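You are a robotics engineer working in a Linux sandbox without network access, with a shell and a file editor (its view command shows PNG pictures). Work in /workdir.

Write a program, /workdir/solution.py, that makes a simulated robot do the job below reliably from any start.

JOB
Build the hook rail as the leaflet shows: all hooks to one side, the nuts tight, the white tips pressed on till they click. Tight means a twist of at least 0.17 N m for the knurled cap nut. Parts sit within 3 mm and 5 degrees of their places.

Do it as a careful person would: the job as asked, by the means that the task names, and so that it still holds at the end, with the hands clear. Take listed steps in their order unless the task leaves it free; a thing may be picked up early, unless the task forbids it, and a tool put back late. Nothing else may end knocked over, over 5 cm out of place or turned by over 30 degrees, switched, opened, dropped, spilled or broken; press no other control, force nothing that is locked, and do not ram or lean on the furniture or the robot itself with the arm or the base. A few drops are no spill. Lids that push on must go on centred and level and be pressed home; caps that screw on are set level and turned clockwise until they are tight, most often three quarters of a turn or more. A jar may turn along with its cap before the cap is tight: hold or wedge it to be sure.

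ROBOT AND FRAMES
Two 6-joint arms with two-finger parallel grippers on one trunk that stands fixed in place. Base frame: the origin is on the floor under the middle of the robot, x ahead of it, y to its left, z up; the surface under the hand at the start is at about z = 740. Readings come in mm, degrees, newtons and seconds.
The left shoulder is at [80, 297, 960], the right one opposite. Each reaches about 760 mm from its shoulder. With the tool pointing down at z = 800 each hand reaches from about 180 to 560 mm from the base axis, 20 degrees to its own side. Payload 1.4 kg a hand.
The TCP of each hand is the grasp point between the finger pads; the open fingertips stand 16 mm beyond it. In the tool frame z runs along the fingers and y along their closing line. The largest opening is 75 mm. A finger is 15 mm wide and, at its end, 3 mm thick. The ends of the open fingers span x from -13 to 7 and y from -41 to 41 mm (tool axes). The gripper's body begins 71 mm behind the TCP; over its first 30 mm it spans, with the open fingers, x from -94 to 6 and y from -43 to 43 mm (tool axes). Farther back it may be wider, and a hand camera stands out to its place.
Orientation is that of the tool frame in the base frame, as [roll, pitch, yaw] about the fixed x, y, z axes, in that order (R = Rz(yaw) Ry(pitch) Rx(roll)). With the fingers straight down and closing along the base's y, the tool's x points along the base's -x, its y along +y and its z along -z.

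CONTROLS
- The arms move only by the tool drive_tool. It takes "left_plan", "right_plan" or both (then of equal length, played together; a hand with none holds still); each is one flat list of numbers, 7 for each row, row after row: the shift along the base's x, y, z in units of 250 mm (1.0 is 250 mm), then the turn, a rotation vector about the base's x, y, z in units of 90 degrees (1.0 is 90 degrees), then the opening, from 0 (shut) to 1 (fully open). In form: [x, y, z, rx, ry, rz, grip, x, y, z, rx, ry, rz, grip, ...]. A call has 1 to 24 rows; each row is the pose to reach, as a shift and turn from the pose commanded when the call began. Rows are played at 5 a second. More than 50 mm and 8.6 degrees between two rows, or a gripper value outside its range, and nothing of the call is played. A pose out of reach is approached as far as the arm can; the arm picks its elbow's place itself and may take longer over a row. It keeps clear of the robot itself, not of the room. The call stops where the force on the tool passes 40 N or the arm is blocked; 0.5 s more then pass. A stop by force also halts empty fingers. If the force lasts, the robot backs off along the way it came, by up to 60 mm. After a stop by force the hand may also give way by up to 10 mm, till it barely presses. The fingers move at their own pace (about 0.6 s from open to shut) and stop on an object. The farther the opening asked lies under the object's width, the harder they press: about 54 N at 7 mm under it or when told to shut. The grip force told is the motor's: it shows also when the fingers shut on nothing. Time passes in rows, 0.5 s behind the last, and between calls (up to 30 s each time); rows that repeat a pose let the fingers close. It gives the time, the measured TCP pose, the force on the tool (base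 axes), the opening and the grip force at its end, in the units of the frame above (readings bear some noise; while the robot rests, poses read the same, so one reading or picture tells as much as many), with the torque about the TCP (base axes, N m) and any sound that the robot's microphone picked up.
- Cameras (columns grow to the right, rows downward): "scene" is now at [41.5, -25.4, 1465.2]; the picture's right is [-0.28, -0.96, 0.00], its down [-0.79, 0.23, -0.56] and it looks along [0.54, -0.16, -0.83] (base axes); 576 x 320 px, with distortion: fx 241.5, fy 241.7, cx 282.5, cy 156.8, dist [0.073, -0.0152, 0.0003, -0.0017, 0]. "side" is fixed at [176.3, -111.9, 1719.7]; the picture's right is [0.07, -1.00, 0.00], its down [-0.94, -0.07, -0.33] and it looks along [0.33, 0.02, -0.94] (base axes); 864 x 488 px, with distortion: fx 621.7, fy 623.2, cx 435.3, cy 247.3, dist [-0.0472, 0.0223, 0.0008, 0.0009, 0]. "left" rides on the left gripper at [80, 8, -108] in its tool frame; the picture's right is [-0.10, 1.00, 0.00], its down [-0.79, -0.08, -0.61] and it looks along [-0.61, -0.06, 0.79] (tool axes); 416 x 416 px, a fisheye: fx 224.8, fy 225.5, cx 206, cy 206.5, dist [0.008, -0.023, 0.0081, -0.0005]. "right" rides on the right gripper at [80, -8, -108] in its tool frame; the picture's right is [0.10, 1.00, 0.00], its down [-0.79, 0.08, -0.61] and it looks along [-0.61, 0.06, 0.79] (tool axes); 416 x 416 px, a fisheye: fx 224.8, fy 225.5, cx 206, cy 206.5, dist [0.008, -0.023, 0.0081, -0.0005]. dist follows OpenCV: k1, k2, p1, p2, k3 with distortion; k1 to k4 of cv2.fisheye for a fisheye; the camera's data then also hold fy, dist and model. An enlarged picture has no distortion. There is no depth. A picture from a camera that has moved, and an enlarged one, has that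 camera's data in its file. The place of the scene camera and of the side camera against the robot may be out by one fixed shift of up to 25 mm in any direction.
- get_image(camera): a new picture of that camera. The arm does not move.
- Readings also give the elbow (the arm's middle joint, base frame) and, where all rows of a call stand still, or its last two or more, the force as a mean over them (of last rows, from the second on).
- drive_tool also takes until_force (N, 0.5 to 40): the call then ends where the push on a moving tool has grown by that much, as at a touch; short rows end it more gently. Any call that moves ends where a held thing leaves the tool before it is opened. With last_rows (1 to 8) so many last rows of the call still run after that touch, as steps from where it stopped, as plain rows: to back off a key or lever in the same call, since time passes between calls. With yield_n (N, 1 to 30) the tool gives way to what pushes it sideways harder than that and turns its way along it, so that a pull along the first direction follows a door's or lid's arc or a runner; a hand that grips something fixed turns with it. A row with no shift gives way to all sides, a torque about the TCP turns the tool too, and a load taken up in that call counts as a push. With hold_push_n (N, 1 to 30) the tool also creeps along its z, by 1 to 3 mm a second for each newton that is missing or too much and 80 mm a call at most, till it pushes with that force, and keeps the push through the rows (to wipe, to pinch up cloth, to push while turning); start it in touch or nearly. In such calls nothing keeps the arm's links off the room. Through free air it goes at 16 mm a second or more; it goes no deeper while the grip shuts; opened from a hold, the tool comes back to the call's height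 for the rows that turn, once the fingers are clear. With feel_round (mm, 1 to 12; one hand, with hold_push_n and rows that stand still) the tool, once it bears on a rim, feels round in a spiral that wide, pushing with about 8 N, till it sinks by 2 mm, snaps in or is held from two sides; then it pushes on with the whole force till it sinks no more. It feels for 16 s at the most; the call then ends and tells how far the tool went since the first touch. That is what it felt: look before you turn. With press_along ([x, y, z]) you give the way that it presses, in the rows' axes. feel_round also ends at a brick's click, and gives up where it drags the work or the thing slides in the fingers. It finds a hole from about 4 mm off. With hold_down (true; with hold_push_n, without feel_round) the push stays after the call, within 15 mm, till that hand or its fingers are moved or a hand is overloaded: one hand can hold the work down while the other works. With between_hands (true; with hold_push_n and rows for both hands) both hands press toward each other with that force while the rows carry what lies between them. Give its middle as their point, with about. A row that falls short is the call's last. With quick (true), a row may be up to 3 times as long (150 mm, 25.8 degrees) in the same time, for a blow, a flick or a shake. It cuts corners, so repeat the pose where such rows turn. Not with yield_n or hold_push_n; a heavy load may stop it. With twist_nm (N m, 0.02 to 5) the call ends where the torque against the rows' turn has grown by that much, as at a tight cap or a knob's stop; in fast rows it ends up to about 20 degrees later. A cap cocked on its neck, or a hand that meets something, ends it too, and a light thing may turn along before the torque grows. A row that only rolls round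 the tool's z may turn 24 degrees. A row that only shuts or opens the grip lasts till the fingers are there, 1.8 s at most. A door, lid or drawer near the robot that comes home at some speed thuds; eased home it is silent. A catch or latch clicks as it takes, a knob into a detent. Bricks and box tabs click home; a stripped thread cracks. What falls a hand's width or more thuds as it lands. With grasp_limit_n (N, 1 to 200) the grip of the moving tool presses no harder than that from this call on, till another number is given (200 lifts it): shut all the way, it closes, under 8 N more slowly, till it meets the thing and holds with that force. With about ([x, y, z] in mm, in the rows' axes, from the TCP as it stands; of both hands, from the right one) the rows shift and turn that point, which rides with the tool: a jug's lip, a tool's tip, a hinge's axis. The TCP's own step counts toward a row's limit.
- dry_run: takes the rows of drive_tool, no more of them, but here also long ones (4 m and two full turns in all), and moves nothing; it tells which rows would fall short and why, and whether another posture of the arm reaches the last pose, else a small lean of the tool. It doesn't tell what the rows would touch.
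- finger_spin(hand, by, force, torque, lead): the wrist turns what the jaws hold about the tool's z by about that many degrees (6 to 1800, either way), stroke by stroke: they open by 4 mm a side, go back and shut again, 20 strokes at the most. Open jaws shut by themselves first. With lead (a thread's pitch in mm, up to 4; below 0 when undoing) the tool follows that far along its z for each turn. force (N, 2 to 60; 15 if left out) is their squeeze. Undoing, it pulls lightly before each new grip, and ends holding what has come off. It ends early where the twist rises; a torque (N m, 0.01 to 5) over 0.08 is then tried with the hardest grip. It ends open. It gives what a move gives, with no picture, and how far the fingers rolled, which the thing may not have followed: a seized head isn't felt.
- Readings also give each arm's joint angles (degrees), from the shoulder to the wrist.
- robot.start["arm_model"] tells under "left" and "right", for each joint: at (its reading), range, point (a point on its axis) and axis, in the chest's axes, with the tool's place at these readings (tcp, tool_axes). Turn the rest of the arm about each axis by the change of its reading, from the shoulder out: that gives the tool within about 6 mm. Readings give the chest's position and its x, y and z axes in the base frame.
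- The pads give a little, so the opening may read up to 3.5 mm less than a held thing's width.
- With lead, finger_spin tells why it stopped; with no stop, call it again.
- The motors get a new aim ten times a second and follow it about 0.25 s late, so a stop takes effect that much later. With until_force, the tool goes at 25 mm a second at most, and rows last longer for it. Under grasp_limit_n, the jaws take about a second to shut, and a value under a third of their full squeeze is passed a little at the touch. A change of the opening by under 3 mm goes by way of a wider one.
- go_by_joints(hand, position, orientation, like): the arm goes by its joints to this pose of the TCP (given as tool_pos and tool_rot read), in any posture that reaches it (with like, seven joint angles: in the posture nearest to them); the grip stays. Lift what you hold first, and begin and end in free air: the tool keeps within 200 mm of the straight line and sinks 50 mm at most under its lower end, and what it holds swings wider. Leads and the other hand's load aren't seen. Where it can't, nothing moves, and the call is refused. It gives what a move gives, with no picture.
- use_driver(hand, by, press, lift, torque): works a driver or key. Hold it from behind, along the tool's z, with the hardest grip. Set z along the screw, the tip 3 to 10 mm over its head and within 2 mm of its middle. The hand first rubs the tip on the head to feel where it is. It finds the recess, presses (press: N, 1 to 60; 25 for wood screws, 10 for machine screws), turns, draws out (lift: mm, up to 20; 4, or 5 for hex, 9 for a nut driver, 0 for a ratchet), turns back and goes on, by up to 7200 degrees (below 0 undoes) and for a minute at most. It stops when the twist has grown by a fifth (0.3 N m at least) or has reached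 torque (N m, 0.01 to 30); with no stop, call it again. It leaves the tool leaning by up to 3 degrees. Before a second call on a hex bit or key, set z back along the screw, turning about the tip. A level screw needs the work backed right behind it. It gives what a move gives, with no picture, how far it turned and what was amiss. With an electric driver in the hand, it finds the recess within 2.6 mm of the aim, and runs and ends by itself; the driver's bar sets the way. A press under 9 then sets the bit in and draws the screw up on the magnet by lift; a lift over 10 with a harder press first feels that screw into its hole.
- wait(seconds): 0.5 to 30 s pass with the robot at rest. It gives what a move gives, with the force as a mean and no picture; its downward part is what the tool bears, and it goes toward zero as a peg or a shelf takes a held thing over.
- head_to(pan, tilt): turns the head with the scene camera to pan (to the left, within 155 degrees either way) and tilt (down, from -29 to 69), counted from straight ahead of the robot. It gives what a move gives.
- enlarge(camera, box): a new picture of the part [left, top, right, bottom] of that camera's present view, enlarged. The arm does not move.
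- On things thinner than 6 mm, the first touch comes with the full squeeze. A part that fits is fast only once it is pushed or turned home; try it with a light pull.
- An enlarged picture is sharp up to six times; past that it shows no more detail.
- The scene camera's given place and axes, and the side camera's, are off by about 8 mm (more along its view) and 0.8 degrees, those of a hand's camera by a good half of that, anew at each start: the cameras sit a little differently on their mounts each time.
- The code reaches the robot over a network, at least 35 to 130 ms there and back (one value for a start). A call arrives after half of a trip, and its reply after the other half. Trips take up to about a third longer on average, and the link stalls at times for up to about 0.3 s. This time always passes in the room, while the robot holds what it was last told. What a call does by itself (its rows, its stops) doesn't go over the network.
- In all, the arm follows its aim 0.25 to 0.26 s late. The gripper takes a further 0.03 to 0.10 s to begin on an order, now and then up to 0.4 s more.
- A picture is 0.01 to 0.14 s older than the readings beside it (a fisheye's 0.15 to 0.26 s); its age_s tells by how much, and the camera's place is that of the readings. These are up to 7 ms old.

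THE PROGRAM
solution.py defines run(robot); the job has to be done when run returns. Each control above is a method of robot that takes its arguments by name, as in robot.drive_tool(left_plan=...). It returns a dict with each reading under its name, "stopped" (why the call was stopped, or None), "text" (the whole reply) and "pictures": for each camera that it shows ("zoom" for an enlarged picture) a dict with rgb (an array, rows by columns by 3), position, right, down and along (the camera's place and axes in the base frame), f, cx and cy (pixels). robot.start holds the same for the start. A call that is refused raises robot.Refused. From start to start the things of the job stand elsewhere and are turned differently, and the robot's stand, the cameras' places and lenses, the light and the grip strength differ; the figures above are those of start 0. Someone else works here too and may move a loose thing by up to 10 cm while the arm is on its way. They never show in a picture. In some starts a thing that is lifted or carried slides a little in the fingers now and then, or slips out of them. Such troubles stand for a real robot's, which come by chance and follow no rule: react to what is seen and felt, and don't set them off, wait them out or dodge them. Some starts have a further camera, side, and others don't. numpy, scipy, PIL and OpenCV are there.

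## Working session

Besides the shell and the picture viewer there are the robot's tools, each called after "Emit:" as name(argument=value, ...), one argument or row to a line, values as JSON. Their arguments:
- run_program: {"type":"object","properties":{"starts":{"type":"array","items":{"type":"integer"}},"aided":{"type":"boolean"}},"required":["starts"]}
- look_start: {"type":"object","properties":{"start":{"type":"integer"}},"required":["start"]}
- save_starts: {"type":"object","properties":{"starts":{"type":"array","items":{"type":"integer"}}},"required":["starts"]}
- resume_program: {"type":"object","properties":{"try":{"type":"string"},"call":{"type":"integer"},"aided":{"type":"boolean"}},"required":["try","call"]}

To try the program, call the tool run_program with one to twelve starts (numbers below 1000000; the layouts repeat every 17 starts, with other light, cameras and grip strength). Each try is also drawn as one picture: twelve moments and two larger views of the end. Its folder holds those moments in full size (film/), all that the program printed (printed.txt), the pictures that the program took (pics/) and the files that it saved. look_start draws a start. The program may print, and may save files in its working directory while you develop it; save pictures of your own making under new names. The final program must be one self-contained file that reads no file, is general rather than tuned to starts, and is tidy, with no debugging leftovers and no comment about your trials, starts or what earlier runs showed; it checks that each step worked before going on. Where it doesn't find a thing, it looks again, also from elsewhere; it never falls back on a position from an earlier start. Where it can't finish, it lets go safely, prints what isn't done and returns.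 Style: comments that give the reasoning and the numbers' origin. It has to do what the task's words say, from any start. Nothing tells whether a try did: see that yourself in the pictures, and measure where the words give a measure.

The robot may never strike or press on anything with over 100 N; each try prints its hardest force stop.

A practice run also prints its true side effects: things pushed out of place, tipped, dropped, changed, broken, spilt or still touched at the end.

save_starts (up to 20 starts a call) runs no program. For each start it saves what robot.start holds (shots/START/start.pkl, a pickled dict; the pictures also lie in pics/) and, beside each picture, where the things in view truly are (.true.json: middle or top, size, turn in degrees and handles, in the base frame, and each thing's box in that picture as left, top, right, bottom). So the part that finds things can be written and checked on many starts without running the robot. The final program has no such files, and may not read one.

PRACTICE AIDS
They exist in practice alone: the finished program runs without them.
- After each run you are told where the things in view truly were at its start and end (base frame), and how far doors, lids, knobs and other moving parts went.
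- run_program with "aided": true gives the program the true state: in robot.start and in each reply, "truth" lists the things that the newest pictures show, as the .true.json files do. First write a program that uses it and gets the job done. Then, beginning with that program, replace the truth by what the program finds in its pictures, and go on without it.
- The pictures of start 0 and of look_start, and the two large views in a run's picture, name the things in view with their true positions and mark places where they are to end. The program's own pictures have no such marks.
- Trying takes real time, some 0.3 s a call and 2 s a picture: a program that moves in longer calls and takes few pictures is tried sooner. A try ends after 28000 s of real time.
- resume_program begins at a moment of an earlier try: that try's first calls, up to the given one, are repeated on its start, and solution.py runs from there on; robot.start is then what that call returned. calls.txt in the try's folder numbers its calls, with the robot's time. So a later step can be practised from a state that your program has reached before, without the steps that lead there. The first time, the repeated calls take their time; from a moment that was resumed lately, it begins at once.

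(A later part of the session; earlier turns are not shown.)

```bash
cd /workdir && wc -l src/*.py dev/*.py && cat build.sh && cat dev/00_log.py dev/main.py
```

```text
   116 src/10_kin.py
   238 src/15_shapes.py
    55 src/20_view.py
   164 src/25_fit.py
   208 src/30_survey.py
   306 src/40_arm.py
   294 src/50_plan.py
   301 src/60_job.py
   221 src/65_hands.py
   315 src/70_build.py
    11 src/80_run.py
    48 dev/00_log.py
    33 dev/collect1.py
    17 dev/e1.py
    26 dev/e10.py
    16 dev/e2.py
    23 dev/e3.py
    35 dev/e4.py
    12 dev/e5.py
    57 dev/e6.py
    17 dev/e7.py
    17 dev/e8.py
     8 dev/e9.py
    10 dev/main.py
  2548 total
#!/bin/bash
# build.sh [dev file]: src/*.py (+ dev main) -> solution.py
cd /workdir; cat src/*.py $@ > solution.py; python3 -m py_compile solution.py


_log=[None,0,None]
def log(*a):
    if _log[0] is None: _log[0]=open('log.txt','w')
    f=lambda x: np.array2string(x,precision=1,suppress_small=True,max_line_width=300) if isinstance(x,np.ndarray) else '%.2f'%x if isinstance(x,float) else str(x)
    _log[0].write(' '.join(map(f,a))+'\n');_log[0].flush()
def log_stop(arm,stopped):
    if "asked" not in stopped: log("STOP", arm.side, stopped, arm.pose[0], arm.force)
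def show(view,things,name,cover=()):
    import pickle
    im=(255*(np.clip(view.rgb,0,255)/255.)**.7).astype(np.uint8)
    for t in things:
        for x,y in outline(view,t,1.,cover)[1]: im[int(round(y)),int(round(x))]=(255,0,0)
    cv2.putText(im,'%d %s '%(_log[1],name)+' '.join('%.2f'%t.match for t in things),(3,14),0,.5,(0,255,255),1)
    cv2.imwrite('v%03d_%s.jpg'%(_log[1],name),im[...,::-1],[1,92])
    if name=='map': view=copy.copy(view);view.rgb=np.clip(view.rgb,0,255).astype(np.uint8)
    pickle.dump((dict(view.__dict__),[(t.kind,t.pos,t.axes) for t in things],[(t.kind,t.pos,t.axes,getattr(t,'opening',None)) for t in cover]),open('v%03d_%s.pkl'%(_log[1],name),'wb'))
    _log[1]+=1
def save_state(J,name):
    import pickle
    T=lambda t:(t.kind,t.pos,t.axes)
    d=dict(plate=T(J.plate),loose=[T(t) for t in J.loose],doubtful=[T(t) for t in J.doubtful],fitted=[T(t) for t in J.fitted],head_error=J.head_error,start=J.robot.start,
        arms={a.side:dict(errors=a.errors,mount=a.mount,aim=a.aim,opening=a.opening,sightings=a.sightings,read=a.read,width=a.width,reply={k:v for k,v in a.reply.items() if k!='pictures'}) for a in (J.right,J.left)},
        blocks=[(b.pos,b.axes,[s.corners for s in b.solids]) for b in J.blocks],leaflet=J.leaflet and (J.leaflet.pos,J.leaflet.axes,J.leaflet.solids[0].corners),map=(J.map.grey,dict(J.map.view.__dict__,rgb=J.map.view.rgb.astype(np.uint8))))
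    if hasattr(J,'last'):
        g=J.last[0];d['last']=((g.hold,g.tilt,g.turned,g.roll),T(J.last[1]),T(J.last[2]))
    pickle.dump(d,open(name+'.pkl','wb'));log('STATE',name,J.right.reply['time_s'],'call',J.robot.n,J.robot.T)
def load_state(robot,f):
    import pickle
    d=pickle.load(open(f,'rb'));robot=Timed(robot);robot.start=d['start'];J=Job(robot)
    J.plate=Thing(*d['plate']);J.loose=[Thing(*t) for t in d['loose']];J.fitted=[Thing(*t) for t in d['fitted']];J.head_error=d['head_error']
    for a in (J.right,J.left): a.__dict__.update(d['arms'][a.side])
    J.blocks=[Thing('rest',p,a,[Hull(c) for c in cs]) for p,a,cs in d.get('blocks',[])]
    J.leaflet=d['leaflet'] and Thing('leaflet',*d['leaflet'][:2],[Hull(d['leaflet'][2])])
    J.map=Survey.__new__(Survey);J.map.grey=d['map'][0];J.map.view=View.__new__(View);J.map.view.__dict__.update(d['map'][1])
    if 'last' in d: J.last=Grip(*d['last'][0]),Thing(*d['last'][1]),Thing(*d['last'][2])
    return J
class Timed:
    def __init__(s,r): s.__dict__.update(r=r,T={},n=0)
    def __setattr__(s,k,v): s.__dict__[k]=v
    def __getattr__(s,k):
        import time
        f=getattr(s.r,k)
        if k in ('start','Refused'): return f
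        def g(**a):
            t=time.time();r=f(**a);e=s.T.setdefault(k,[0,0]);e[0]+=1;e[1]+=round(time.time()-t,1);s.n+=1;return r
        return g

_run=run
def run(robot):
    import builtins
    global print
    print=log
    try:
        _run(Timed(robot));log('END')
    except Exception:
        import traceback;log('FAILED',traceback.format_exc())
```

```bash
cd /workdir && cat src/10_kin.py src/15_shapes.py src/20_view.py
```

```text
import contextlib
import copy
import functools
import itertools

import numpy as np
import cv2
from scipy.spatial import ConvexHull
from scipy.optimize import least_squares
from scipy.spatial.transform import Rotation

# ---------------------------------------------------------------- geometry
# All lengths are in mm, all angles in degrees.

UP = np.array([0.0, 0.0, 1.0])
DOWN = np.diag([-1.0, 1.0, -1.0])    # tool axes: fingers down, camera toward the robot
TABLE = 740.0                        # the calibration makes this the table's height


def norm(v):
    return np.sqrt(np.einsum("...i,...i", v, v))


def unit(v):
    return v / np.maximum(norm(v), 1e-9)[..., None]


def wrap(angle, period=360.0):
    return (angle + period / 2) % period - period / 2


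def heading(v):
    return np.degrees(np.arctan2(v[..., 1], v[..., 0]))


def flat(angle):
    """Level unit vector with this heading."""
    a = np.radians(angle)
    return np.stack([np.cos(a), np.sin(a), 0 * a], -1)


def turn(axis, angle):
    """Rotation about x (0), y (1) or z (2); takes arrays of angles too."""
    a = np.radians(np.asarray(angle, float))
    i, j = (axis + 1) % 3, (axis + 2) % 3
    m = np.zeros(a.shape + (3, 3))
    m[..., axis, axis] = 1
    m[..., i, i] = m[..., j, j] = np.cos(a)
    m[..., j, i] = np.sin(a)
    m[..., i, j] = -np.sin(a)
    return m


def from_rotvec(v):
    return Rotation.from_rotvec(v, degrees=True).as_matrix()


def to_rotvec(m):
    return Rotation.from_matrix(m).as_rotvec(degrees=True)


def between(origin, end, step, angle):
    """Poses from the origin straight to the end, at most `step` and `angle` apart."""
    shift, swing = end[0] - origin[0], to_rotvec(end[1] @ origin[1].T)
    count = int(max(1, np.ceil(norm(shift) / step), np.ceil(norm(swing) / angle)))
    return [(origin[0] + shift * s, from_rotvec(swing * s) @ origin[1]) for s in np.arange(1, count + 1) / count]


def attitude(yaw, tilt=0.0, roll=0.0):
    """Tool axes. yaw: where the camera looks; tilt swings the fingers that way,
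    about their closing line; roll lifts one end of the closing line."""
    return turn(2, yaw) @ turn(0, roll) @ turn(1, -np.asarray(tilt, float)) @ DOWN


# ---------------------------------------------------------------- kinematics
# Link lengths as robot.start["arm_model"] gives them; both arms are alike.

SHOULDER_OUT, UPPER_ARM, FOREARM = 20.0, 264.0, float(np.hypot(245, 60))
FOREARM_KINK = float(np.degrees(np.arctan2(60, 245)))
WRIST_LINK = 74.0
WRIST_TO_TCP = np.array([44.0, 0.0, 166.3])      # tool axes
# Joint ranges: pan, shoulder, elbow, wrist pitch, wrist yaw (0 = straight), roll.
# The elbow stays bent: a stretched arm reads its joints' friction as a force of 40 N.
JOINT_LOW = np.array([-120.0, -60.0, FOREARM_KINK + 14, -88.0, -88.0, -118.0])
JOINT_HIGH = np.array([120.0, 118.0, 165.0, 88.0, 88.0, 118.0])


def forward(q):
    """TCP position (from the top of the pan axis) and tool axes for joint angles q."""
    upper = np.radians(q[..., 1])
    fore = np.radians(q[..., 1] + q[..., 2] - FOREARM_KINK)
    pitch = q[..., 1] + q[..., 2] + q[..., 3]
    link = np.radians(pitch)
    out = SHOULDER_OUT + UPPER_ARM * np.sin(upper) + FOREARM * np.sin(fore) + WRIST_LINK * np.sin(link)
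    up = UPPER_ARM * np.cos(upper) + FOREARM * np.cos(fore) + WRIST_LINK * np.cos(link)
    axes = turn(2, q[..., 0]) @ turn(1, pitch - 180) @ turn(0, q[..., 4]) @ turn(2, q[..., 5]) @ DOWN
    return flat(q[..., 0]) * out[..., None] + UP * up[..., None] + axes @ WRIST_TO_TCP, axes


def inverse(pos, axes):
    """Joint angles, elbow up. Out of reach, the elbow comes out under its lower end."""
    wrist = pos - axes @ WRIST_TO_TCP
    pan = heading(wrist)
    local = turn(2, -pan) @ axes
    pitch = np.degrees(np.arctan2(local[..., 0, 2], local[..., 2, 2])) % 360
    yaw = np.degrees(np.arcsin(np.clip(local[..., 1, 2], -1, 1)))
    rest = turn(0, -yaw) @ turn(1, 180 - pitch) @ local @ DOWN
    out = norm(wrist[..., :2]) - SHOULDER_OUT - WRIST_LINK * np.sin(np.radians(pitch))
    up = wrist[..., 2] - WRIST_LINK * np.cos(np.radians(pitch))
    cos_bend = (out ** 2 + up ** 2 - UPPER_ARM ** 2 - FOREARM ** 2) / (2 * UPPER_ARM * FOREARM)
    bend = np.arccos(np.clip(cos_bend, -1, 1))
    shoulder = np.degrees(np.arctan2(out, up)
                          - np.arctan2(FOREARM * np.sin(bend), UPPER_ARM + FOREARM * np.cos(bend)))
    elbow = np.degrees(bend) + FOREARM_KINK - 100 * np.maximum(cos_bend - 1, 0)
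    return np.stack([pan, shoulder, elbow, pitch - shoulder - elbow, yaw, heading(rest[..., 0])], -1)



# ---------------------------------------------------------------- shapes
# Every thing is a few convex solids. Each has `edges` to look for in a picture, `points`
# all over it, and a `gap` to other points, which tells what hides or would touch what.

def segment(start, end, step):
    """Points along a straight edge, each followed by the edge's direction."""
    count = max(1, int(round(norm(end - start) / step)))
    points = start + np.outer((np.arange(count) + 0.5) / count, end - start)
    return np.c_[points, np.tile(unit(end - start), (count, 1))]


def circle(radius, height, step):
    around = np.linspace(0, 360, max(8, int(2 * np.pi * radius / step)), endpoint=False)
    return np.c_[flat(around) * radius + UP * height, flat(around + 90)]


class Lathe:
    """A turned solid: (radius, height) pairs from its foot up, and the radii of the holes
    in its foot and top. On a smooth one only the outline shows, on the others every rim."""

    def __init__(self, profile, at=(0, 0, 0), bores=(0, 0), smooth=False, flutes=()):
        self.radii, self.heights = np.array(profile, float).T
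        self.at, self.bores, self.smooth, self.flutes = np.array(at, float), bores, smooth, flutes

    def points(self):
        heights = np.union1d(self.heights, np.arange(self.heights[0] + 5, self.heights[-1] - 2, 5))
        return np.concatenate([circle(np.interp(z, self.heights, self.radii), z, 4.0)[:, :3] for z in heights]) + self.at

    def gap(self, points):
        local = points - self.at
        z = local[..., 2]
        return np.maximum(norm(local[..., :2]) - np.interp(z, self.heights, self.radii),
                          np.maximum(self.heights[0] - z, z - self.heights[-1]))

    def edges(self, eye, step):
        eye = eye - self.at
        r, z = self.radii, self.heights
        # A face is seen where the cosine of the angle from the eye's side exceeds its limit.
        limits = (r[:-1] - (z[:-1] - eye[2]) * np.diff(r) / np.diff(z)) / norm(eye[:2])
        limits = np.r_[2 * np.sign(eye[2] - z[0]), limits, 2 * np.sign(z[-1] - eye[2])]
        found = [circle(bore, height, step) for bore, height in zip(self.bores, z[[0, -1]]) if bore]
        found += [segment(flat(a) * r[0] + UP * (z[0] + 2), flat(a) * r[1] + UP * z[1], step) for a in self.flutes]
        for i in range(len(r)):
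            rim = circle(r[i], z[i], step)
            cosine = rim[:, :2] @ unit(eye[:2]) / r[i]
            below, above = cosine > limits[i], cosine > limits[i + 1]
            found.append(rim[below ^ above if self.smooth else below | above])
            if abs(limits[i + 1]) < 1:
                for way in flat(heading(eye) + np.degrees(np.arccos(limits[i + 1])) * np.array([-1, 1])):
                    found.append(segment(way * r[i] + UP * z[i], way * r[i + 1] + UP * z[i + 1], step))
        return np.concatenate(found) + np.r_[self.at, 0, 0, 0]


class Hull:
    """The convex solid round these corners."""

    def __init__(self, corners):
        self.hull = ConvexHull(corners)
        self.corners, self.planes = self.hull.points, np.unique(self.hull.equations.round(6), axis=0)

    def creases(self):
        faces, normals = self.hull.simplices, self.hull.equations[:, :3]
        return [self.corners[np.intersect1d(faces[a], faces[b])] for a, others in enumerate(self.hull.neighbors)
                for b in others if a < b and normals[a] @ normals[b] < 0.99]

    def points(self):
        return np.r_[self.corners, self.edges(None, 5.0)[:, :3]]

    def gap(self, points):
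        heights = self.planes[:, :3] @ points.reshape(-1, 3).T + self.planes[:, 3:]
        return heights.max(0).reshape(points.shape[:-1])

    def edges(self, eye, step):
        return np.concatenate([segment(a, b, step) for a, b in self.creases])


class Drilled:
    """A flat solid with upright holes through it."""

    def __init__(self, solid, places, radius):
        self.solid, self.places, self.radius, self.points = solid, places, radius, solid.points

    def gap(self, points):
        to_hole = norm(points[..., None, :2] - self.places[:, :2]).min(-1)
        return np.maximum(self.solid.gap(points), self.radius - to_hole)

    def edges(self, eye, step):
        # The rims are drawn closer than the long edges, since they alone tell the lengthwise place.
        rims = [circle(self.radius, z, step / 2) + np.r_[place, 0, 0, 0]
                for z in np.unique(self.solid.corners[:, 2]) for place in self.places]
        return np.concatenate([self.solid.edges(eye, step)] + rims)


class Posed:
    """A solid that is turned and shifted."""

    def __init__(self, solid, pos, axes):
        self.solid, self.pos, self.axes = solid, np.array(pos, float), axes
        self.points = solid.points @ axes.T + self.pos

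    def gap(self, points):
        return self.solid.gap((points - self.pos) @ self.axes)

    def edges(self, eye, step):
        found = self.solid.edges((eye - self.pos) @ self.axes, step)
        return np.c_[found[:, :3] @ self.axes.T + self.pos, found[:, 3:] @ self.axes.T]


def block(xs, ys, zs):
    return Hull([(x, y, z) for x in xs for y in ys for z in zs])


def fingers(opening, length):
    """The last `length` mm of both fingers, in tool axes. As the hand's camera shows them,
    they are straight on its side, and widen and thicken evenly from a flat end."""
    return [Hull([(x, side * ((opening + PAD_GIVE) / 2 + y), FINGERTIP - back) for back in (0, length)
                  for x in (7, -4.2 - 0.9 * back) for y in (0, 2.75 + 0.173 * back)]) for side in (-1, 1)]


# The parts' sizes, measured in enlarged pictures. A part's origin is in the middle of
# its foot (a hook's: under its hub); a hook's prong lies along x, the rail along y.
FINGERTIP = 16.0
PAD_GIVE = 1.3           # the opening reads this much under the gap between the fingers
PAD = np.array([(x, 0, FINGERTIP - back) for back in np.arange(0, 12, 0.5)
                for x in np.linspace(7, -4.2 - 0.9 * back, 24)])      # points all over a pad's end
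STUD_PLACES = np.outer([127.5, 42.5, -42.5, -127.5], [0, 1, 0])
STUD_TOP = 56.0
PRONG = np.array([46.3, 0.0, 0.0])
PRONG_TOP, HUB_TOP = 40.0, 16.0


def stud(at):
    return [Lathe([(4, 8), (4, 39)], at, smooth=True), Lathe([(4, 38.7), (4, 54.4), (2.9, STUD_TOP)], at)]


def cap_nut(at, flutes=()):
    return [Lathe([(10.7, 0), (10.9, 15.3)], at, (4.6, 0), True, flutes), Lathe([(10.9, 16.6), (8, 21.6), (7.3, 22)], at)]


HOOK_ARM = [Lathe([(3.5, 13), (3.5, 38.8), (2.4, PRONG_TOP)], PRONG),                  # prong, bend and rod
            Posed(Lathe([(3.5, -1.3), (3.5, 8.7)], smooth=True), (41, 0, 7.7), turn(1, 45)),
            Posed(Lathe([(3.5, 8), (3.5, 41.3)], smooth=True), (0, 0, 7.7), turn(1, 90))]
HOOK_BODY = [Lathe([(10, 4.3), (10, 15), (9, HUB_TOP)], bores=(4.6, 4.6))] + [           # hub, saddle and lips
    block((side * inner, side * 19), (-11, 11), zs) for side in (-1, 1) for inner, zs in ((5.5, (4, 7.7)), (15.5, (0.3, 4)))]
SHAPES = {
    "stud": stud((0, 0, 0)),
    "plate": [block((-30, 30), (-170, 170), (0, 8))] + [solid for at in STUD_PLACES for solid in stud(at)],
    "bar": [Drilled(block((-15, 15), (-170, 170), (0, 6)), STUD_PLACES, 4.7)],
    "spacer": [Lathe([(10, 0), (10, 16)], bores=(5.6, 5.6))],
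    "nut": cap_nut((0, 0, 0)),
    "tip": [Lathe([(7.5, 0), (7.5, 12.6), (6.1, 14.6), (4, 16)], bores=(4.2, 0), smooth=True)],
    "hook": HOOK_ARM + HOOK_BODY,
}

# How a dropped part can come to rest, from its convex hull and centre of mass. In the part's
# own axes: what points down, the line to grip along and the point to grip at; then that
# point's height. The shape is built over that point, with y as the line and its top toward x.
RESTS = {
    "lying spacer": ((1, 0, 0), (0, 1, 0), (0, 0, 10), 9.7),
    "lying nut": ((1, 0, 0), (0, 1, 0), (0, 0, 11), 10.8),
    "lying tip": ((1, 0, 0), (0, 1, 0), (0, 0, 9), 7.4),
    "left-lying hook": ((0, 0.98, 0.21), (-1, 0, 0), (0, -8, 5), 19.4),
    "right-lying hook": ((0, -0.98, 0.21), (1, 0, 0), (0, 8, 5), 19.4),
    "upturned nut": ((0, 0, 1), (0, 1, 0), (0, 0, 8), 14.0),
    "upturned tip": ((0, 0, 1), (0, 1, 0), (0, 0, 6), 10.0),
    "upturned hook": ((-0.41, 0, 0.91), (0, -1, 0), (0, 0, 8), 11.3),
}


def fallen(kind, down, line, point, height):
    up = -unit(np.array(down, float))
    axes = np.array([np.cross(line, up), line, up])
    # A standing nut's flutes mirror the table and don't show; on top of a lying one they glitter.
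    solids = cap_nut((0, 0, 0), range(150, 211, 15)) if kind == "lying nut" else SHAPES[kind.split()[-1]]
    return [Posed(solid, UP * height - axes @ point, axes) for solid in solids]


SHAPES.update({kind: fallen(kind, *rest) for kind, rest in RESTS.items()})
SHAPES["fallen bar"] = SHAPES["bar"]     # anywhere but flat on its rest, at any roll
PART_KINDS = ("spacer", "nut", "tip", "hook", *RESTS)
ROUND = ("spacer", "nut", "tip", "upturned nut", "upturned tip")         # alike from all sides
SIGHT_STEPS = np.r_[0.5, 1, 2, 3, 4.5, 6:30:2, 30:100:4, 100:200:8]      # along a line of sight


class Thing:
    """Solids with a pose: a part, the fingers, or something in the way."""

    def __init__(self, kind, pos, axes=np.eye(3), solids=None):
        self.kind, self.pos, self.axes = kind, np.array(pos, float), axes
        self.solids = SHAPES[kind] if solids is None else solids
        self.match = 0.0

    def at(self, pos, axes=None):
        return Thing(self.kind, pos, self.axes if axes is None else axes, self.solids)

    def seen_from(self, pos, axes):
        """The same thing in the frame with this pose."""
        return self.at((self.pos - pos) @ axes, axes.T @ self.axes)

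    def carried_by(self, pos, axes):
        return self.at(pos + axes @ self.pos, axes @ self.axes)

    def world(self, points):
        return points @ self.axes.T + self.pos

    def gap(self, points):
        """About how far these points are from it; below 0 inside."""
        local = (points - self.pos) @ self.axes
        return functools.reduce(np.minimum, (solid.gap(local) for solid in self.solids))

    @property
    def sort(self):
        """What it is, however it lies."""
        return self.kind.split()[-1]

    @property
    def yaw(self):
        return heading(self.axes[:, 0])

    def skin(self):
        """Points along its edges, close enough that no finger fits between them."""
        return self.world(np.concatenate([solid.points for solid in self.solids]))

    def edges(self, eye, step, cover=()):
        """Points on the edges that show from there, and the edges' directions."""
        found = np.concatenate([solid.edges((eye - self.pos) @ self.axes, step) for solid in self.solids])
        points = self.world(found[:, :3])
        rays = points[:, None] + unit(eye - points)[:, None] * SIGHT_STEPS[:, None]
        seen = self.gap(rays).min(1) > -0.15
        for other in cover:
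            seen &= other.gap(rays).min(1) > 0.7
        return points[seen], found[seen, 3:] @ self.axes.T

# ---------------------------------------------------------------- pictures

class View:
    """A picture, its lens, and where its camera stood (axes: right, down, along)."""

    def __init__(self, picture):
        self.rgb = np.asarray(picture["rgb"])
        self.size = np.array(self.rgb.shape[1::-1])
        u, _, vt = np.linalg.svd(np.array([picture["right"], picture["down"], picture["along"]]).T)
        self.axes, self.pos = u @ vt, np.array(picture["position"], float)
        self.focal = np.array([picture["f"], picture.get("fy", picture["f"])], float)
        self.centre = np.array([picture["cx"], picture["cy"]], float)
        self.dist = picture.get("dist")
        self.fisheye = picture.get("model") == "fisheye"
        self.joints = self.tool = None            # a hand's picture: see Arm.place

    def pixels(self, points):
        seen = (points - self.pos) @ self.axes
        if self.fisheye:
            side = np.maximum(norm(seen[..., :2]), 1e-9)
            a = np.arctan2(side, seen[..., 2])
            bent = a * (1 + sum(k * a ** (2 * i + 2) for i, k in enumerate(self.dist)))
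            xy = seen[..., :2] * (bent / side)[..., None]
        else:
            xy = seen[..., :2] / np.maximum(seen[..., 2:], 1e-3)
            if self.dist is not None:
                r2 = np.minimum((xy ** 2).sum(-1, keepdims=True), 3.0)
                xy = xy * (1 + self.dist[0] * r2 + self.dist[1] * r2 ** 2)
        return xy * self.focal + self.centre

    def shows(self, pixels, border=2):
        inside = ((pixels >= border) & (pixels <= self.size - 1 - border)).all(-1)
        if self.fisheye:                          # the corners lie outside the lens's circle
            inside &= norm(pixels - self.centre) < 0.56 * self.size[0]
        return inside

    def box(self, points, least):
        """The box for enlarge that holds these points, at least that wide."""
        px = self.pixels(points)
        shape = self.size / self.size[0]
        width = min(max(least, *((px.max(0) - px.min(0)) / shape)), self.size[0])
        half = width * shape / 2
        middle = np.clip((px.max(0) + px.min(0)) / 2, half, self.size - half)
        return [int(round(v)) for v in (*(middle - half), *(middle + half))]


    def crop(self, points, margin):
        """The part that shows these points and that many pixels around them."""
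        px = self.pixels(np.atleast_2d(points))
        low = np.clip(px.min(0) - margin, 0, self.size - 8).astype(int)
        high = np.clip(px.max(0) + margin, low + 8, self.size).astype(int)
        part = copy.copy(self)
        part.rgb, part.size, part.centre = self.rgb[low[1]:high[1], low[0]:high[0]], high - low, self.centre - low
        return part
```

```bash
cd /workdir && cat src/25_fit.py src/30_survey.py
```

```text
# ---------------------------------------------------------------- fitting a shape to a picture

DIRECTIONS = 12          # edge directions told apart in the coarse search
CLEAR_EDGE = 0.12        # a step of this share of the brightness counts as a full edge
DARK = 25.0              # added to the brightness, so that grain in black doesn't count


def outline(view, thing, step, cover):
    """The thing's edge points within the picture, their pixels and unit normals."""
    points, ways = thing.edges(view.pos, step, cover)
    px = view.pixels(points)
    along = unit(view.pixels(points + 0.05 * ways) - px)
    inside = view.shows(px, 3)
    return points[inside], px[inside], (along[:, ::-1] * [1, -1])[inside]


def silhouette(view, things, margin=0):
    """The pixels that these things cover, and that many round them."""
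    mask = np.zeros(view.size[::-1], np.uint8)
    for thing in things:
        for solid in thing.solids:
            points = thing.world(solid.points)
            px = view.pixels(points[(points - view.pos) @ view.axes[:, 2] > 20])
            if len(px):
                cv2.fillConvexPoly(mask, cv2.convexHull(np.round(px).astype(np.int32)), 1)
    return cv2.dilate(mask, cv2.getStructuringElement(cv2.MORPH_ELLIPSE, (2 * margin + 1,) * 2)) > 0


def motion(view, thing, points):
    """Pixels that these points move for each mm of shift and degree of turn of the thing."""
    moves = [np.broadcast_to(e, points.shape) for e in np.eye(3)]
    moves += [np.radians(np.cross(e, points - thing.pos)) for e in np.eye(3)]
    px = view.pixels(points)
    return np.stack([(view.pixels(points + 0.01 * m) - px) / 0.01 for m in moves], -1)


def edge_maps(view, shrink):
    """For each direction, how clearly an edge runs that way near each pixel (0 to 1)."""
    image = cv2.GaussianBlur(view.rgb.astype(np.float32), (0, 0), 0.4 + 0.6 * shrink)
    small = cv2.warpAffine(np.log(image + DARK), np.diag([1 / shrink] * 3)[:2], tuple((view.size / shrink).astype(int)))
    dy, dx = np.gradient(small, axis=(0, 1))
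    xx, yy, xy = (dx * dx).mean(2), (dy * dy).mean(2), (dx * dy).mean(2)
    maps = []
    for a in np.arange(DIRECTIONS) * 2 * np.pi / DIRECTIONS:
        across = np.sqrt(np.maximum((xx - yy) * np.cos(a) + 2 * xy * np.sin(a), 0))
        maps.append(3 * across / (3 * across + CLEAR_EDGE))
    return np.array(maps, np.float32)


def candidates(view, thing, reach, turns=(0,), grain=0.7, step=1.5, cover=(), level=True):
    """Slide the outline over the picture, up to `reach` mm and at each of these turns, and
    give the three places where it meets the most edges. With `level` the thing keeps its height."""
    middle = thing.edges(view.pos, 4 * step)[0].mean(0)
    rates = motion(view, thing, middle)[:, :3] * [1, 1, 0 if level else 1]
    scale = np.linalg.norm(rates, 2)
    shrink = max(1.0, grain * scale)
    half = int(np.ceil(reach * scale / shrink))
    maps = np.pad(edge_maps(view, shrink), ((0, 0), (half, half + 2), (half, half + 2)))
    grid = np.stack(np.meshgrid(*[np.arange(-half, half + 1)] * 2), -1) * shrink
    shifts = grid @ np.linalg.pinv(rates).T
    # Of two equal matches the nearer one is the likelier.
    favour = np.where(norm(shifts) <= reach, 1 - 0.1 * (norm(shifts) / reach) ** 2, 0)
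    scores = np.zeros((len(turns),) + favour.shape, np.float32)
    for angle, total in zip(turns, scores):
        _, px, normals = outline(view, thing.at(thing.pos, turn(2, angle) @ thing.axes), step, cover)
        kinds = np.round(heading(normals) / 180 * DIRECTIONS).astype(int) % DIRECTIONS
        for kind, (x, y) in zip(kinds, np.round(px / shrink).astype(int)):
            total += maps[kind, y:y + 2 * half + 1, x:x + 2 * half + 1]
        total *= favour / max(len(px), 1)
    found = []
    while not found or len(found) < 3 and scores.max() > 0.75 * found[0].match:
        best = np.unravel_index(scores.argmax(), scores.shape)
        shift = shifts[best[1:]] * (scores[best] > 0)
        found.append(thing.at(thing.pos + shift, turn(2, turns[best[0]]) @ thing.axes))
        found[-1].match = scores[best]
        scores[:, norm(shifts - shift) < 3 * grain] = 0
    return found


def search(*arguments, **options):
    return candidates(*arguments, **options)[0]


def find_edges(image, px, normals, reach):
    """Across each outline point, the offset in pixels of the best edge and its clearness."""
    offsets = np.arange(-np.ceil(reach) - 2, np.ceil(reach) + 2.1, 0.5)
    profile = 0
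    for aside in (-2, 0, 2):
        at = px[:, None] + normals[:, None] * offsets[:, None] + aside * (normals[:, ::-1] * [1, -1])[:, None]
        profile += cv2.remap(image, at.astype(np.float32), None, cv2.INTER_LINEAR, borderMode=cv2.BORDER_REPLICATE) / 3
    steps = norm(profile[:, 4:] - profile[:, :-4]) / (norm(profile).mean(1, keepdims=True) + np.sqrt(3) * DARK)
    before, here, after = steps[:, :-2], steps[:, 1:-1], steps[:, 2:]
    clear = np.where((here >= before) & (here > after), 2 * here / (2 * here + CLEAR_EDGE), 0)
    exact = offsets[3:-3] + 0.25 * (before - after) / np.minimum(before - 2 * here + after, -1e-9)
    pick = np.arange(len(px)), (clear * np.exp(-0.5 * (offsets[3:-3] / reach) ** 2 * 2)).argmax(1)
    return np.clip(exact[pick], -2 * reach, 2 * reach), clear[pick]


def refine(views, thing, spread, step=0.8, cover=(), prior=None):
    """Draw the outline onto the nearest edges. `spread` is how far the pose may differ
    from the prior one: three shifts and three turns. The result's `match` is the share
    of its outline that lies on a clear edge."""
    prior = prior or thing
    spread = np.array(spread, float) + 1e-4
    images = [cv2.GaussianBlur(view.rgb.astype(np.float32), (0, 0), 1.0) for view in views]
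    for reach_mm, least in ((1.0, 3), (0.7, 2.5), (0.5, 2), (0.4, 1.5), (0.3, 1.5), (0.3, 1.5)):
        found = [np.zeros((0, 9))]
        for view, image in zip(views, images):
            points, px, normals = outline(view, thing, step, cover)
            if len(points):
                rates = np.einsum("ni,nij->nj", normals, motion(view, thing, points))
                reach = max(reach_mm * norm(rates[:, :3]).mean(), least)
                found.append(np.c_[(*find_edges(image, px, normals, reach), np.full(len(px), reach), rates)])
        found = np.concatenate(found)
        if len(found) < 10:
            return thing.at(thing.pos)
        (offsets, clear, reach), rates = found[:, :3].T, found[:, 3:]
        drift = np.r_[thing.pos - prior.pos, to_rotvec(thing.axes @ prior.axes.T)]
        change = np.zeros(6)
        for _ in range(4):
            misses = (offsets - rates @ change) / reach
            # Neighbouring points err alike, so the outline counts as 50 readings to a pixel.
            weights = clear ** 2 / (1 + (2 * misses) ** 2) ** 2 * 50 / len(found)
            change = np.linalg.solve((rates.T * weights) @ rates + np.diag(spread ** -2.0),
                                     (rates.T * weights) @ offsets - drift / spread ** 2)
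        thing = thing.at(thing.pos + change[:3], from_rotvec(change[3:]) @ thing.axes)
    thing.match = np.mean((clear > 0.35) & (np.abs(misses) < 0.7))
    thing.soft = np.mean(clear * np.exp(-(misses * reach) ** 2))
    return thing


def best_fit(view, thing, reach, spread, turns=(0,), cover=(), level=True):
    """The thing as this picture shows it, within `reach` mm of where it is expected."""
    fits = [refine([view], rough, spread, cover=cover, prior=rough if reach > 8 else thing)
            for rough in candidates(view, thing, reach, turns, grain=0.5, cover=cover, level=level)]
    found = max(fits, key=lambda fit: fit.match)
    found.view = view
    return found


def sight_line(found):
    """From the camera to the middle of what it saw of a thing. A fit gets this
    direction right even where reflections make it miss the distance by 5 mm."""
    return unit(found.edges(found.view.pos, 3.0)[0].mean(0) - found.view.pos)


def raised(found, rise):
    """The pose that looks the same in its picture but lies that much higher."""
    ray = sight_line(found)
    return found.at(found.pos + ray * rise / ray[2])


def crossing(fits, height):
    """Where the lines of sight of several fits meet, at about this height. The doubts are
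    0.4 mm across a line (gear play), 4 mm along it, and 1.5 mm in the height."""
    weight = np.outer(UP, UP) / 1.5 ** 2
    total = weight @ UP * height
    for found in fits:
        ray = sight_line(found)
        own = np.eye(3) / 0.4 ** 2 + np.outer(ray, ray) * (1 / 4 ** 2 - 1 / 0.4 ** 2)
        weight, total = weight + own, total + own @ found.pos
    return fits[-1].at(np.linalg.solve(weight, total))


# ---------------------------------------------------------------- the survey

# The stretch of table that either arm can reach, in tiles that the head camera enlarges.
TILE_XS = ((120, 360), (340, 580), (560, 820))
TILE_YS = ((-700, -310), (-340, 50), (20, 410))
MAP_GRAIN = 0.7          # mm to a pixel of the map, about what the tiles resolve
BAR_LIES = TABLE + 14    # on its two blocks


def warmth(rgb):
    """Red over blue: 0.5 to 0.8 on the table's wood in any light, near 0 on the parts."""
    return np.log((rgb[..., 0] + 8.0) / (rgb[..., 2] + 8.0))


def patches(mask, least):
    """The mask's connected patches of at least that many square mm, as pixel lists."""
    count, labels, stats, _ = cv2.connectedComponentsWithStats(mask.astype(np.uint8))
    return [np.argwhere(labels[y:y + h, x:x + w] == i)[:, ::-1] + (x, y)
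            for i, (x, y, w, h, area) in enumerate(stats) if i and area * MAP_GRAIN ** 2 >= least]


def extent(patch):
    """Its length and breadth in mm."""
    return 4 * MAP_GRAIN * np.linalg.svd(patch - patch.mean(0), compute_uv=False) / np.sqrt(len(patch))


def morph(mask, operation, size):
    disc = cv2.getStructuringElement(cv2.MORPH_ELLIPSE, (int(size / MAP_GRAIN) | 1,) * 2)
    return cv2.morphologyEx(mask.astype(np.uint8), operation, disc) > 0


class Survey:
    """Pictures taken from one place, joined into a map that looks straight down
    on the table between two corners."""

    def __init__(self, tiles, low=(TILE_XS[0][0], TILE_YS[0][0]), high=(TILE_XS[-1][1], TILE_YS[-1][1])):
        eye = tiles[0].pos
        x, y = np.meshgrid(np.arange(high[0], low[0], -MAP_GRAIN), np.arange(high[1], low[1], -MAP_GRAIN), indexing="ij")
        ground = np.stack([x, y, np.full(x.shape, TABLE)], -1)
        rgb, best = np.zeros(ground.shape, np.float32), np.zeros(x.shape)
        for tile in tiles:
            px = tile.pixels(ground).astype(np.float32)
            inside = np.minimum(px, tile.size - 1 - px).min(-1) * tile.shows(px)
            # Each picture has an exposure of its own; its wood is brought to one level.
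            wood = tile.rgb[warmth(tile.rgb) > 0.35]
            gain = 130 / np.median(wood[:, 1]) if len(wood) > 2000 else 1.0
            rgb[inside > best] = gain * cv2.remap(tile.rgb, px, None, cv2.INTER_LINEAR)[inside > best]
            best = np.maximum(best, inside)
        self.view = View(dict(rgb=rgb, position=eye, right=[0, -1, 0], down=[-1, 0, 0], along=[0, 0, -1],
                              f=(eye[2] - TABLE) / MAP_GRAIN, cx=(high[1] - eye[1]) / MAP_GRAIN,
                              cy=(high[0] - eye[0]) / MAP_GRAIN))
        soft = cv2.GaussianBlur(rgb, (0, 0), 1.0)
        warm = warmth(soft)
        self.grey = warm < 0.6 * np.median(warm[warm > 0.35])
        # Brightness as a share of the wood's nearby, which evens out the shadows.
        around = lambda a: cv2.blur((a * ~self.grey).astype(np.float32), (120, 120)) + 1e-3 * a.mean()
        self.light = soft[..., 1] / (around(soft[..., 1]) / around(np.ones(x.shape)))

    def ground(self, px, height):
        """The points at this height that these pixels show."""
        offset = (np.asarray(px, float) - self.view.centre) / self.view.focal * (self.view.pos[2] - height)
        return np.concatenate([self.view.pos[:2] - offset[..., ::-1], 0 * offset[..., :1] + height], -1)

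    def strip(self, kind, width, height):
        """The plate or the bar: a black strip, 340 mm long and about this wide."""
        for patch in patches(morph(self.grey & (self.light < 0.95), cv2.MORPH_OPEN, 7), 0.6 * 340 * width):
            points = self.ground(patch, height + 4)
            _, _, (along, across, _) = np.linalg.svd(points - points.mean(0), full_matrices=False)
            sizes = np.sqrt(12) * (points @ np.c_[along, across]).std(0)
            if abs(sizes[0] - 340) < 30 and abs(sizes[1] - width) < 12:
                guess = Thing(kind, points.mean(0) - 4 * UP, turn(2, wrap(heading(across), 180)))
                view = self.view.crop(guess.world(STUD_PLACES), 100)
                # Its length tells how far away it is: the camera's height may be 30 mm off.
                px = self.view.pixels(guess.pos)
                trials = [search(view, guess.at(self.ground(px, height + rise)), 5, step=3)
                          for rise in range(-36, 37, 6)]
                return refine([view], max(trials, key=lambda trial: trial.match), [3, 3, 6, 0, 0, 1], step=2)
        return None

    def fallen_bar(self, near, things):
        """The bar within 170 mm of that place, leaning on these things in whatever way, or None."""
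        view, fits = self.view.crop(near.skin, 260), []
        for roll in range(-45, 135, 15):
            guess = Thing("fallen bar", near.pos * [1, 1, 0] + (TABLE + 10) * UP, near.axes @ turn(1, roll))
            fits += [refine([view], search(view, rough, 3, (-0.5, 0, 0.5), step=2), [3, 3, 5, 2, 8, 1], step=1.5)
                     for rough in candidates(view, guess, 170, range(-24, 25), 1.4, 4.0)]
        found = max(fits, key=lambda fit: fit.match)
        log("fallen bar", found.pos, Rotation.from_matrix(found.axes).as_euler("ZXY", degrees=True), np.sort([f.match for f in fits])[::-1][:6] * 100)
        show(view, [found], "fallen")
        # The plate's edges alone match up to 0.7. The bar lies as low along the line of sight as it can.
        px = self.view.pixels(found.pos)
        trials = (found.at(self.ground(px, height)) for height in np.arange(TABLE - 3, TABLE + 90, 0.5))
        return next((bar for bar in trials if found.match > 0.72 and bar.skin[:, 2].min() > TABLE - 0.3 and all(
            min(bar.gap(thing.skin).min(), thing.gap(bar.skin).min()) > -1.5 for thing in things)), None)

    def leaflet(self):
        """The leaflet on its stand, from the straight foot of the large white patch."""
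        for patch in patches(morph(self.grey & (self.light > 1.05), cv2.MORPH_OPEN, 10), 8000):
            lowest = np.zeros(self.view.size[0])
            np.maximum.at(lowest, patch[:, 0], patch[:, 1])
            foot = self.ground(np.c_[np.arange(len(lowest)), lowest][lowest > 20], TABLE)
            lines = [(angle, foot @ flat(angle)) for angle in np.arange(-25.0, 25.0, 0.5)]
            angle, ahead = max(lines, key=lambda line: (line[1] < line[1].min() + 5).sum())
            ends = (foot @ flat(angle + 90))[ahead < ahead.min() + 5]
            if np.ptp(ends) > 250 and ahead.min() > 400:
                # It is 425 mm wide and 270 mm high, and its top leans back by 150 mm.
                wedge = Hull([(x, y, z) for x, z in ((0, 0), (145, 270), (170, 270), (170, 0))
                              for y in (ends.min() - 3, ends.max() + 3)])
                return Thing("leaflet", flat(angle) * ahead.min() + UP * TABLE, turn(2, angle), [wedge])
        return None

    def specks(self):
        """What is neither wood nor wide. The parts are under 26 mm wide; the room's things are wider."""
        wide = morph(morph(morph(self.grey, cv2.MORPH_CLOSE, 2), cv2.MORPH_OPEN, 27), cv2.MORPH_DILATE, 3)
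        return self.grey & ~wide

    def overlay(self, mask, thing, reach, turns=(0,)):
        """The thing, shifted and turned so that it covers the most of this mask.
        Its `match` is the share of it that lies on the mask."""
        view = self.view.crop(thing.pos, int((reach + 70) / MAP_GRAIN))
        left, top = np.round(self.view.centre - view.centre).astype(int)
        half = int(reach / MAP_GRAIN)
        mask = np.pad(mask[top:top + view.size[1], left:left + view.size[0]], half).astype(np.float32)
        best = None
        for angle in turns:
            trial = thing.at(thing.pos, turn(2, angle) @ thing.axes)
            shape = silhouette(view, [trial]).astype(np.float32)
            # Blurred, it settles in the middle of a patch that is smaller than itself.
            shares = cv2.matchTemplate(mask, cv2.GaussianBlur(shape, (0, 0), 2), cv2.TM_CCORR) / max(shape.sum(), 1)
            _, share, _, where = cv2.minMaxLoc(shares)
            if best is None or share * shape.sum() > best[0]:
                best = share * shape.sum(), share, trial, np.array(where) - half
        _, share, trial, shift = best
        found = trial.at(self.ground(self.view.pixels(trial.pos) + shift, trial.pos[2]))
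        found.match = share
        return found

    def blobs(self, known):
        """The patches that may be parts, leaving out what these known things show."""
        left = morph(self.specks & ~silhouette(self.view, known, int(3 / MAP_GRAIN)), cv2.MORPH_OPEN, 2.5)
        return [patch for patch in patches(morph(left, cv2.MORPH_CLOSE, 4), 100)
                if extent(patch)[0] < 120 and extent(patch)[1] > 8]

    def part(self, patch):
        """The upright part that this patch is likeliest to be."""
        # What stands out from the wood is a part's top: black on a spacer, about as
        # bright as the wood on a chrome nut, and half as bright again on a tip.
        light = np.percentile(self.light[patch[:, 1], patch[:, 0]], 75)
        hook = extent(patch)[0] > 42 and len(patch) * MAP_GRAIN ** 2 > 500
        kinds = (["hook"] if hook else ["spacer"] if light < 0.55 else ["tip"] if light > 1.45
                 else ["nut"] if light < 1.1 else ["nut", "tip"])
        pos = self.ground(patch.mean(0), TABLE + 12) - 12 * UP
        view = self.view.crop(pos, 130 if hook else 60)
        fits = [refine([view], search(view, Thing(kind, pos), 22 if hook else 8, range(0, 360, 5) if hook else (0,)),
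                       [2, 2, 0, 0, 0, 4 * hook]) for kind in kinds]
        return max(fits, key=lambda fit: fit.match + (light - 1.3) * (fit.kind == "tip"))

    def recognise(self, patch, views, covers):
        """The part, in whatever rest, that this patch is, or None. The map is made from
        the first of these close pictures; `covers` lists what hides things in each."""
        mask = np.zeros(self.grey.shape, bool)
        mask[patch[:, 1], patch[:, 0]] = True
        best, best_score = None, 0
        # A lying part looks much alike from both ends, so each half of a turn gets a trial of its own.
        for kind, yaw in [(kind, yaw) for kind in PART_KINDS for yaw in (0, 180)[:1 if kind in ROUND else 2]]:
            guess = Thing(kind, self.ground(patch.mean(0), TABLE + 12) - 12 * UP, turn(2, yaw))
            if guess.sort == "hook":
                guess, reach, turns = self.overlay(mask, guess, 35, range(0, 180, 6)), 4, range(-6, 7, 2)
            else:
                reach, turns = max(extent(patch)[0] / 2 - 5, 9), (0,) if kind in ROUND else range(0, 180, 6)
            spread = np.array([2, 2, 1.5, 0, 0, 4 * (kind not in ROUND)])
            fits = [best_fit(views[0], guess, reach, spread, turns, covers[0])]
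            if fits[0].match < 0.15:
                continue
            fits.append(best_fit(views[1], fits[0], 3, spread / 2, cover=covers[1]))
            match = (fits[0].match + fits[1].match) / 2
            # Chrome is full of edges, on which a small outline matches by chance up to 0.65.
            # Below that it also has to account for the whole patch.
            explained = 1 if match > 0.68 else silhouette(self.view, fits[:1], 2)[mask].mean()
            # As a share of the wood's brightness, black reads about 0.3, chrome 0.8 and white 1.4.
            # Gloss and shade shift these, so a wrong brightness only counts against a kind.
            light = np.median(self.light[silhouette(self.view, fits[:1])])
            darkest, brightest = dict(spacer=(0, 0.45), tip=(1.1, 9)).get(guess.sort, (0.55, 1.15))
            score = match * explained * max(1 - max(darkest - light, light - brightest, 0), 0.3)
            score *= 0.8 if kind in ("upturned nut", "upturned tip") else 1
            log("    ", kind, match, explained, light)
            if score > max(best_score, 0.23 if guess.sort == "hook" else 0.33):
                best, best_score = crossing(fits, TABLE), score
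        return best

    def room(self):
        wood = ~morph(self.grey, cv2.MORPH_OPEN, 27) & self.view.rgb.any(-1)
        return cv2.distanceTransform(np.pad(wood, 1).astype(np.uint8), cv2.DIST_L2, 3)[1:-1, 1:-1] * MAP_GRAIN

    def bare(self, points):
        """For each point on the table, how many mm of bare wood lie all round it."""
        px = np.clip(np.round(self.view.pixels(points)).astype(int), 0, self.view.size - 1)
        return self.room[px[..., 1], px[..., 0]]

    def follow(self, plate, cover):
        """The plate, with these parts on it, near where it was."""
        view = self.view.crop(plate.skin, 220)
        rough = search(view, plate.at(plate.pos * [1, 1, 0] + TABLE * UP), 110, range(-12, 13, 2), 2.0, 4.0, cover)
        return refine([view], rough, [3, 3, 0, 0, 0, 1], step=2)
```

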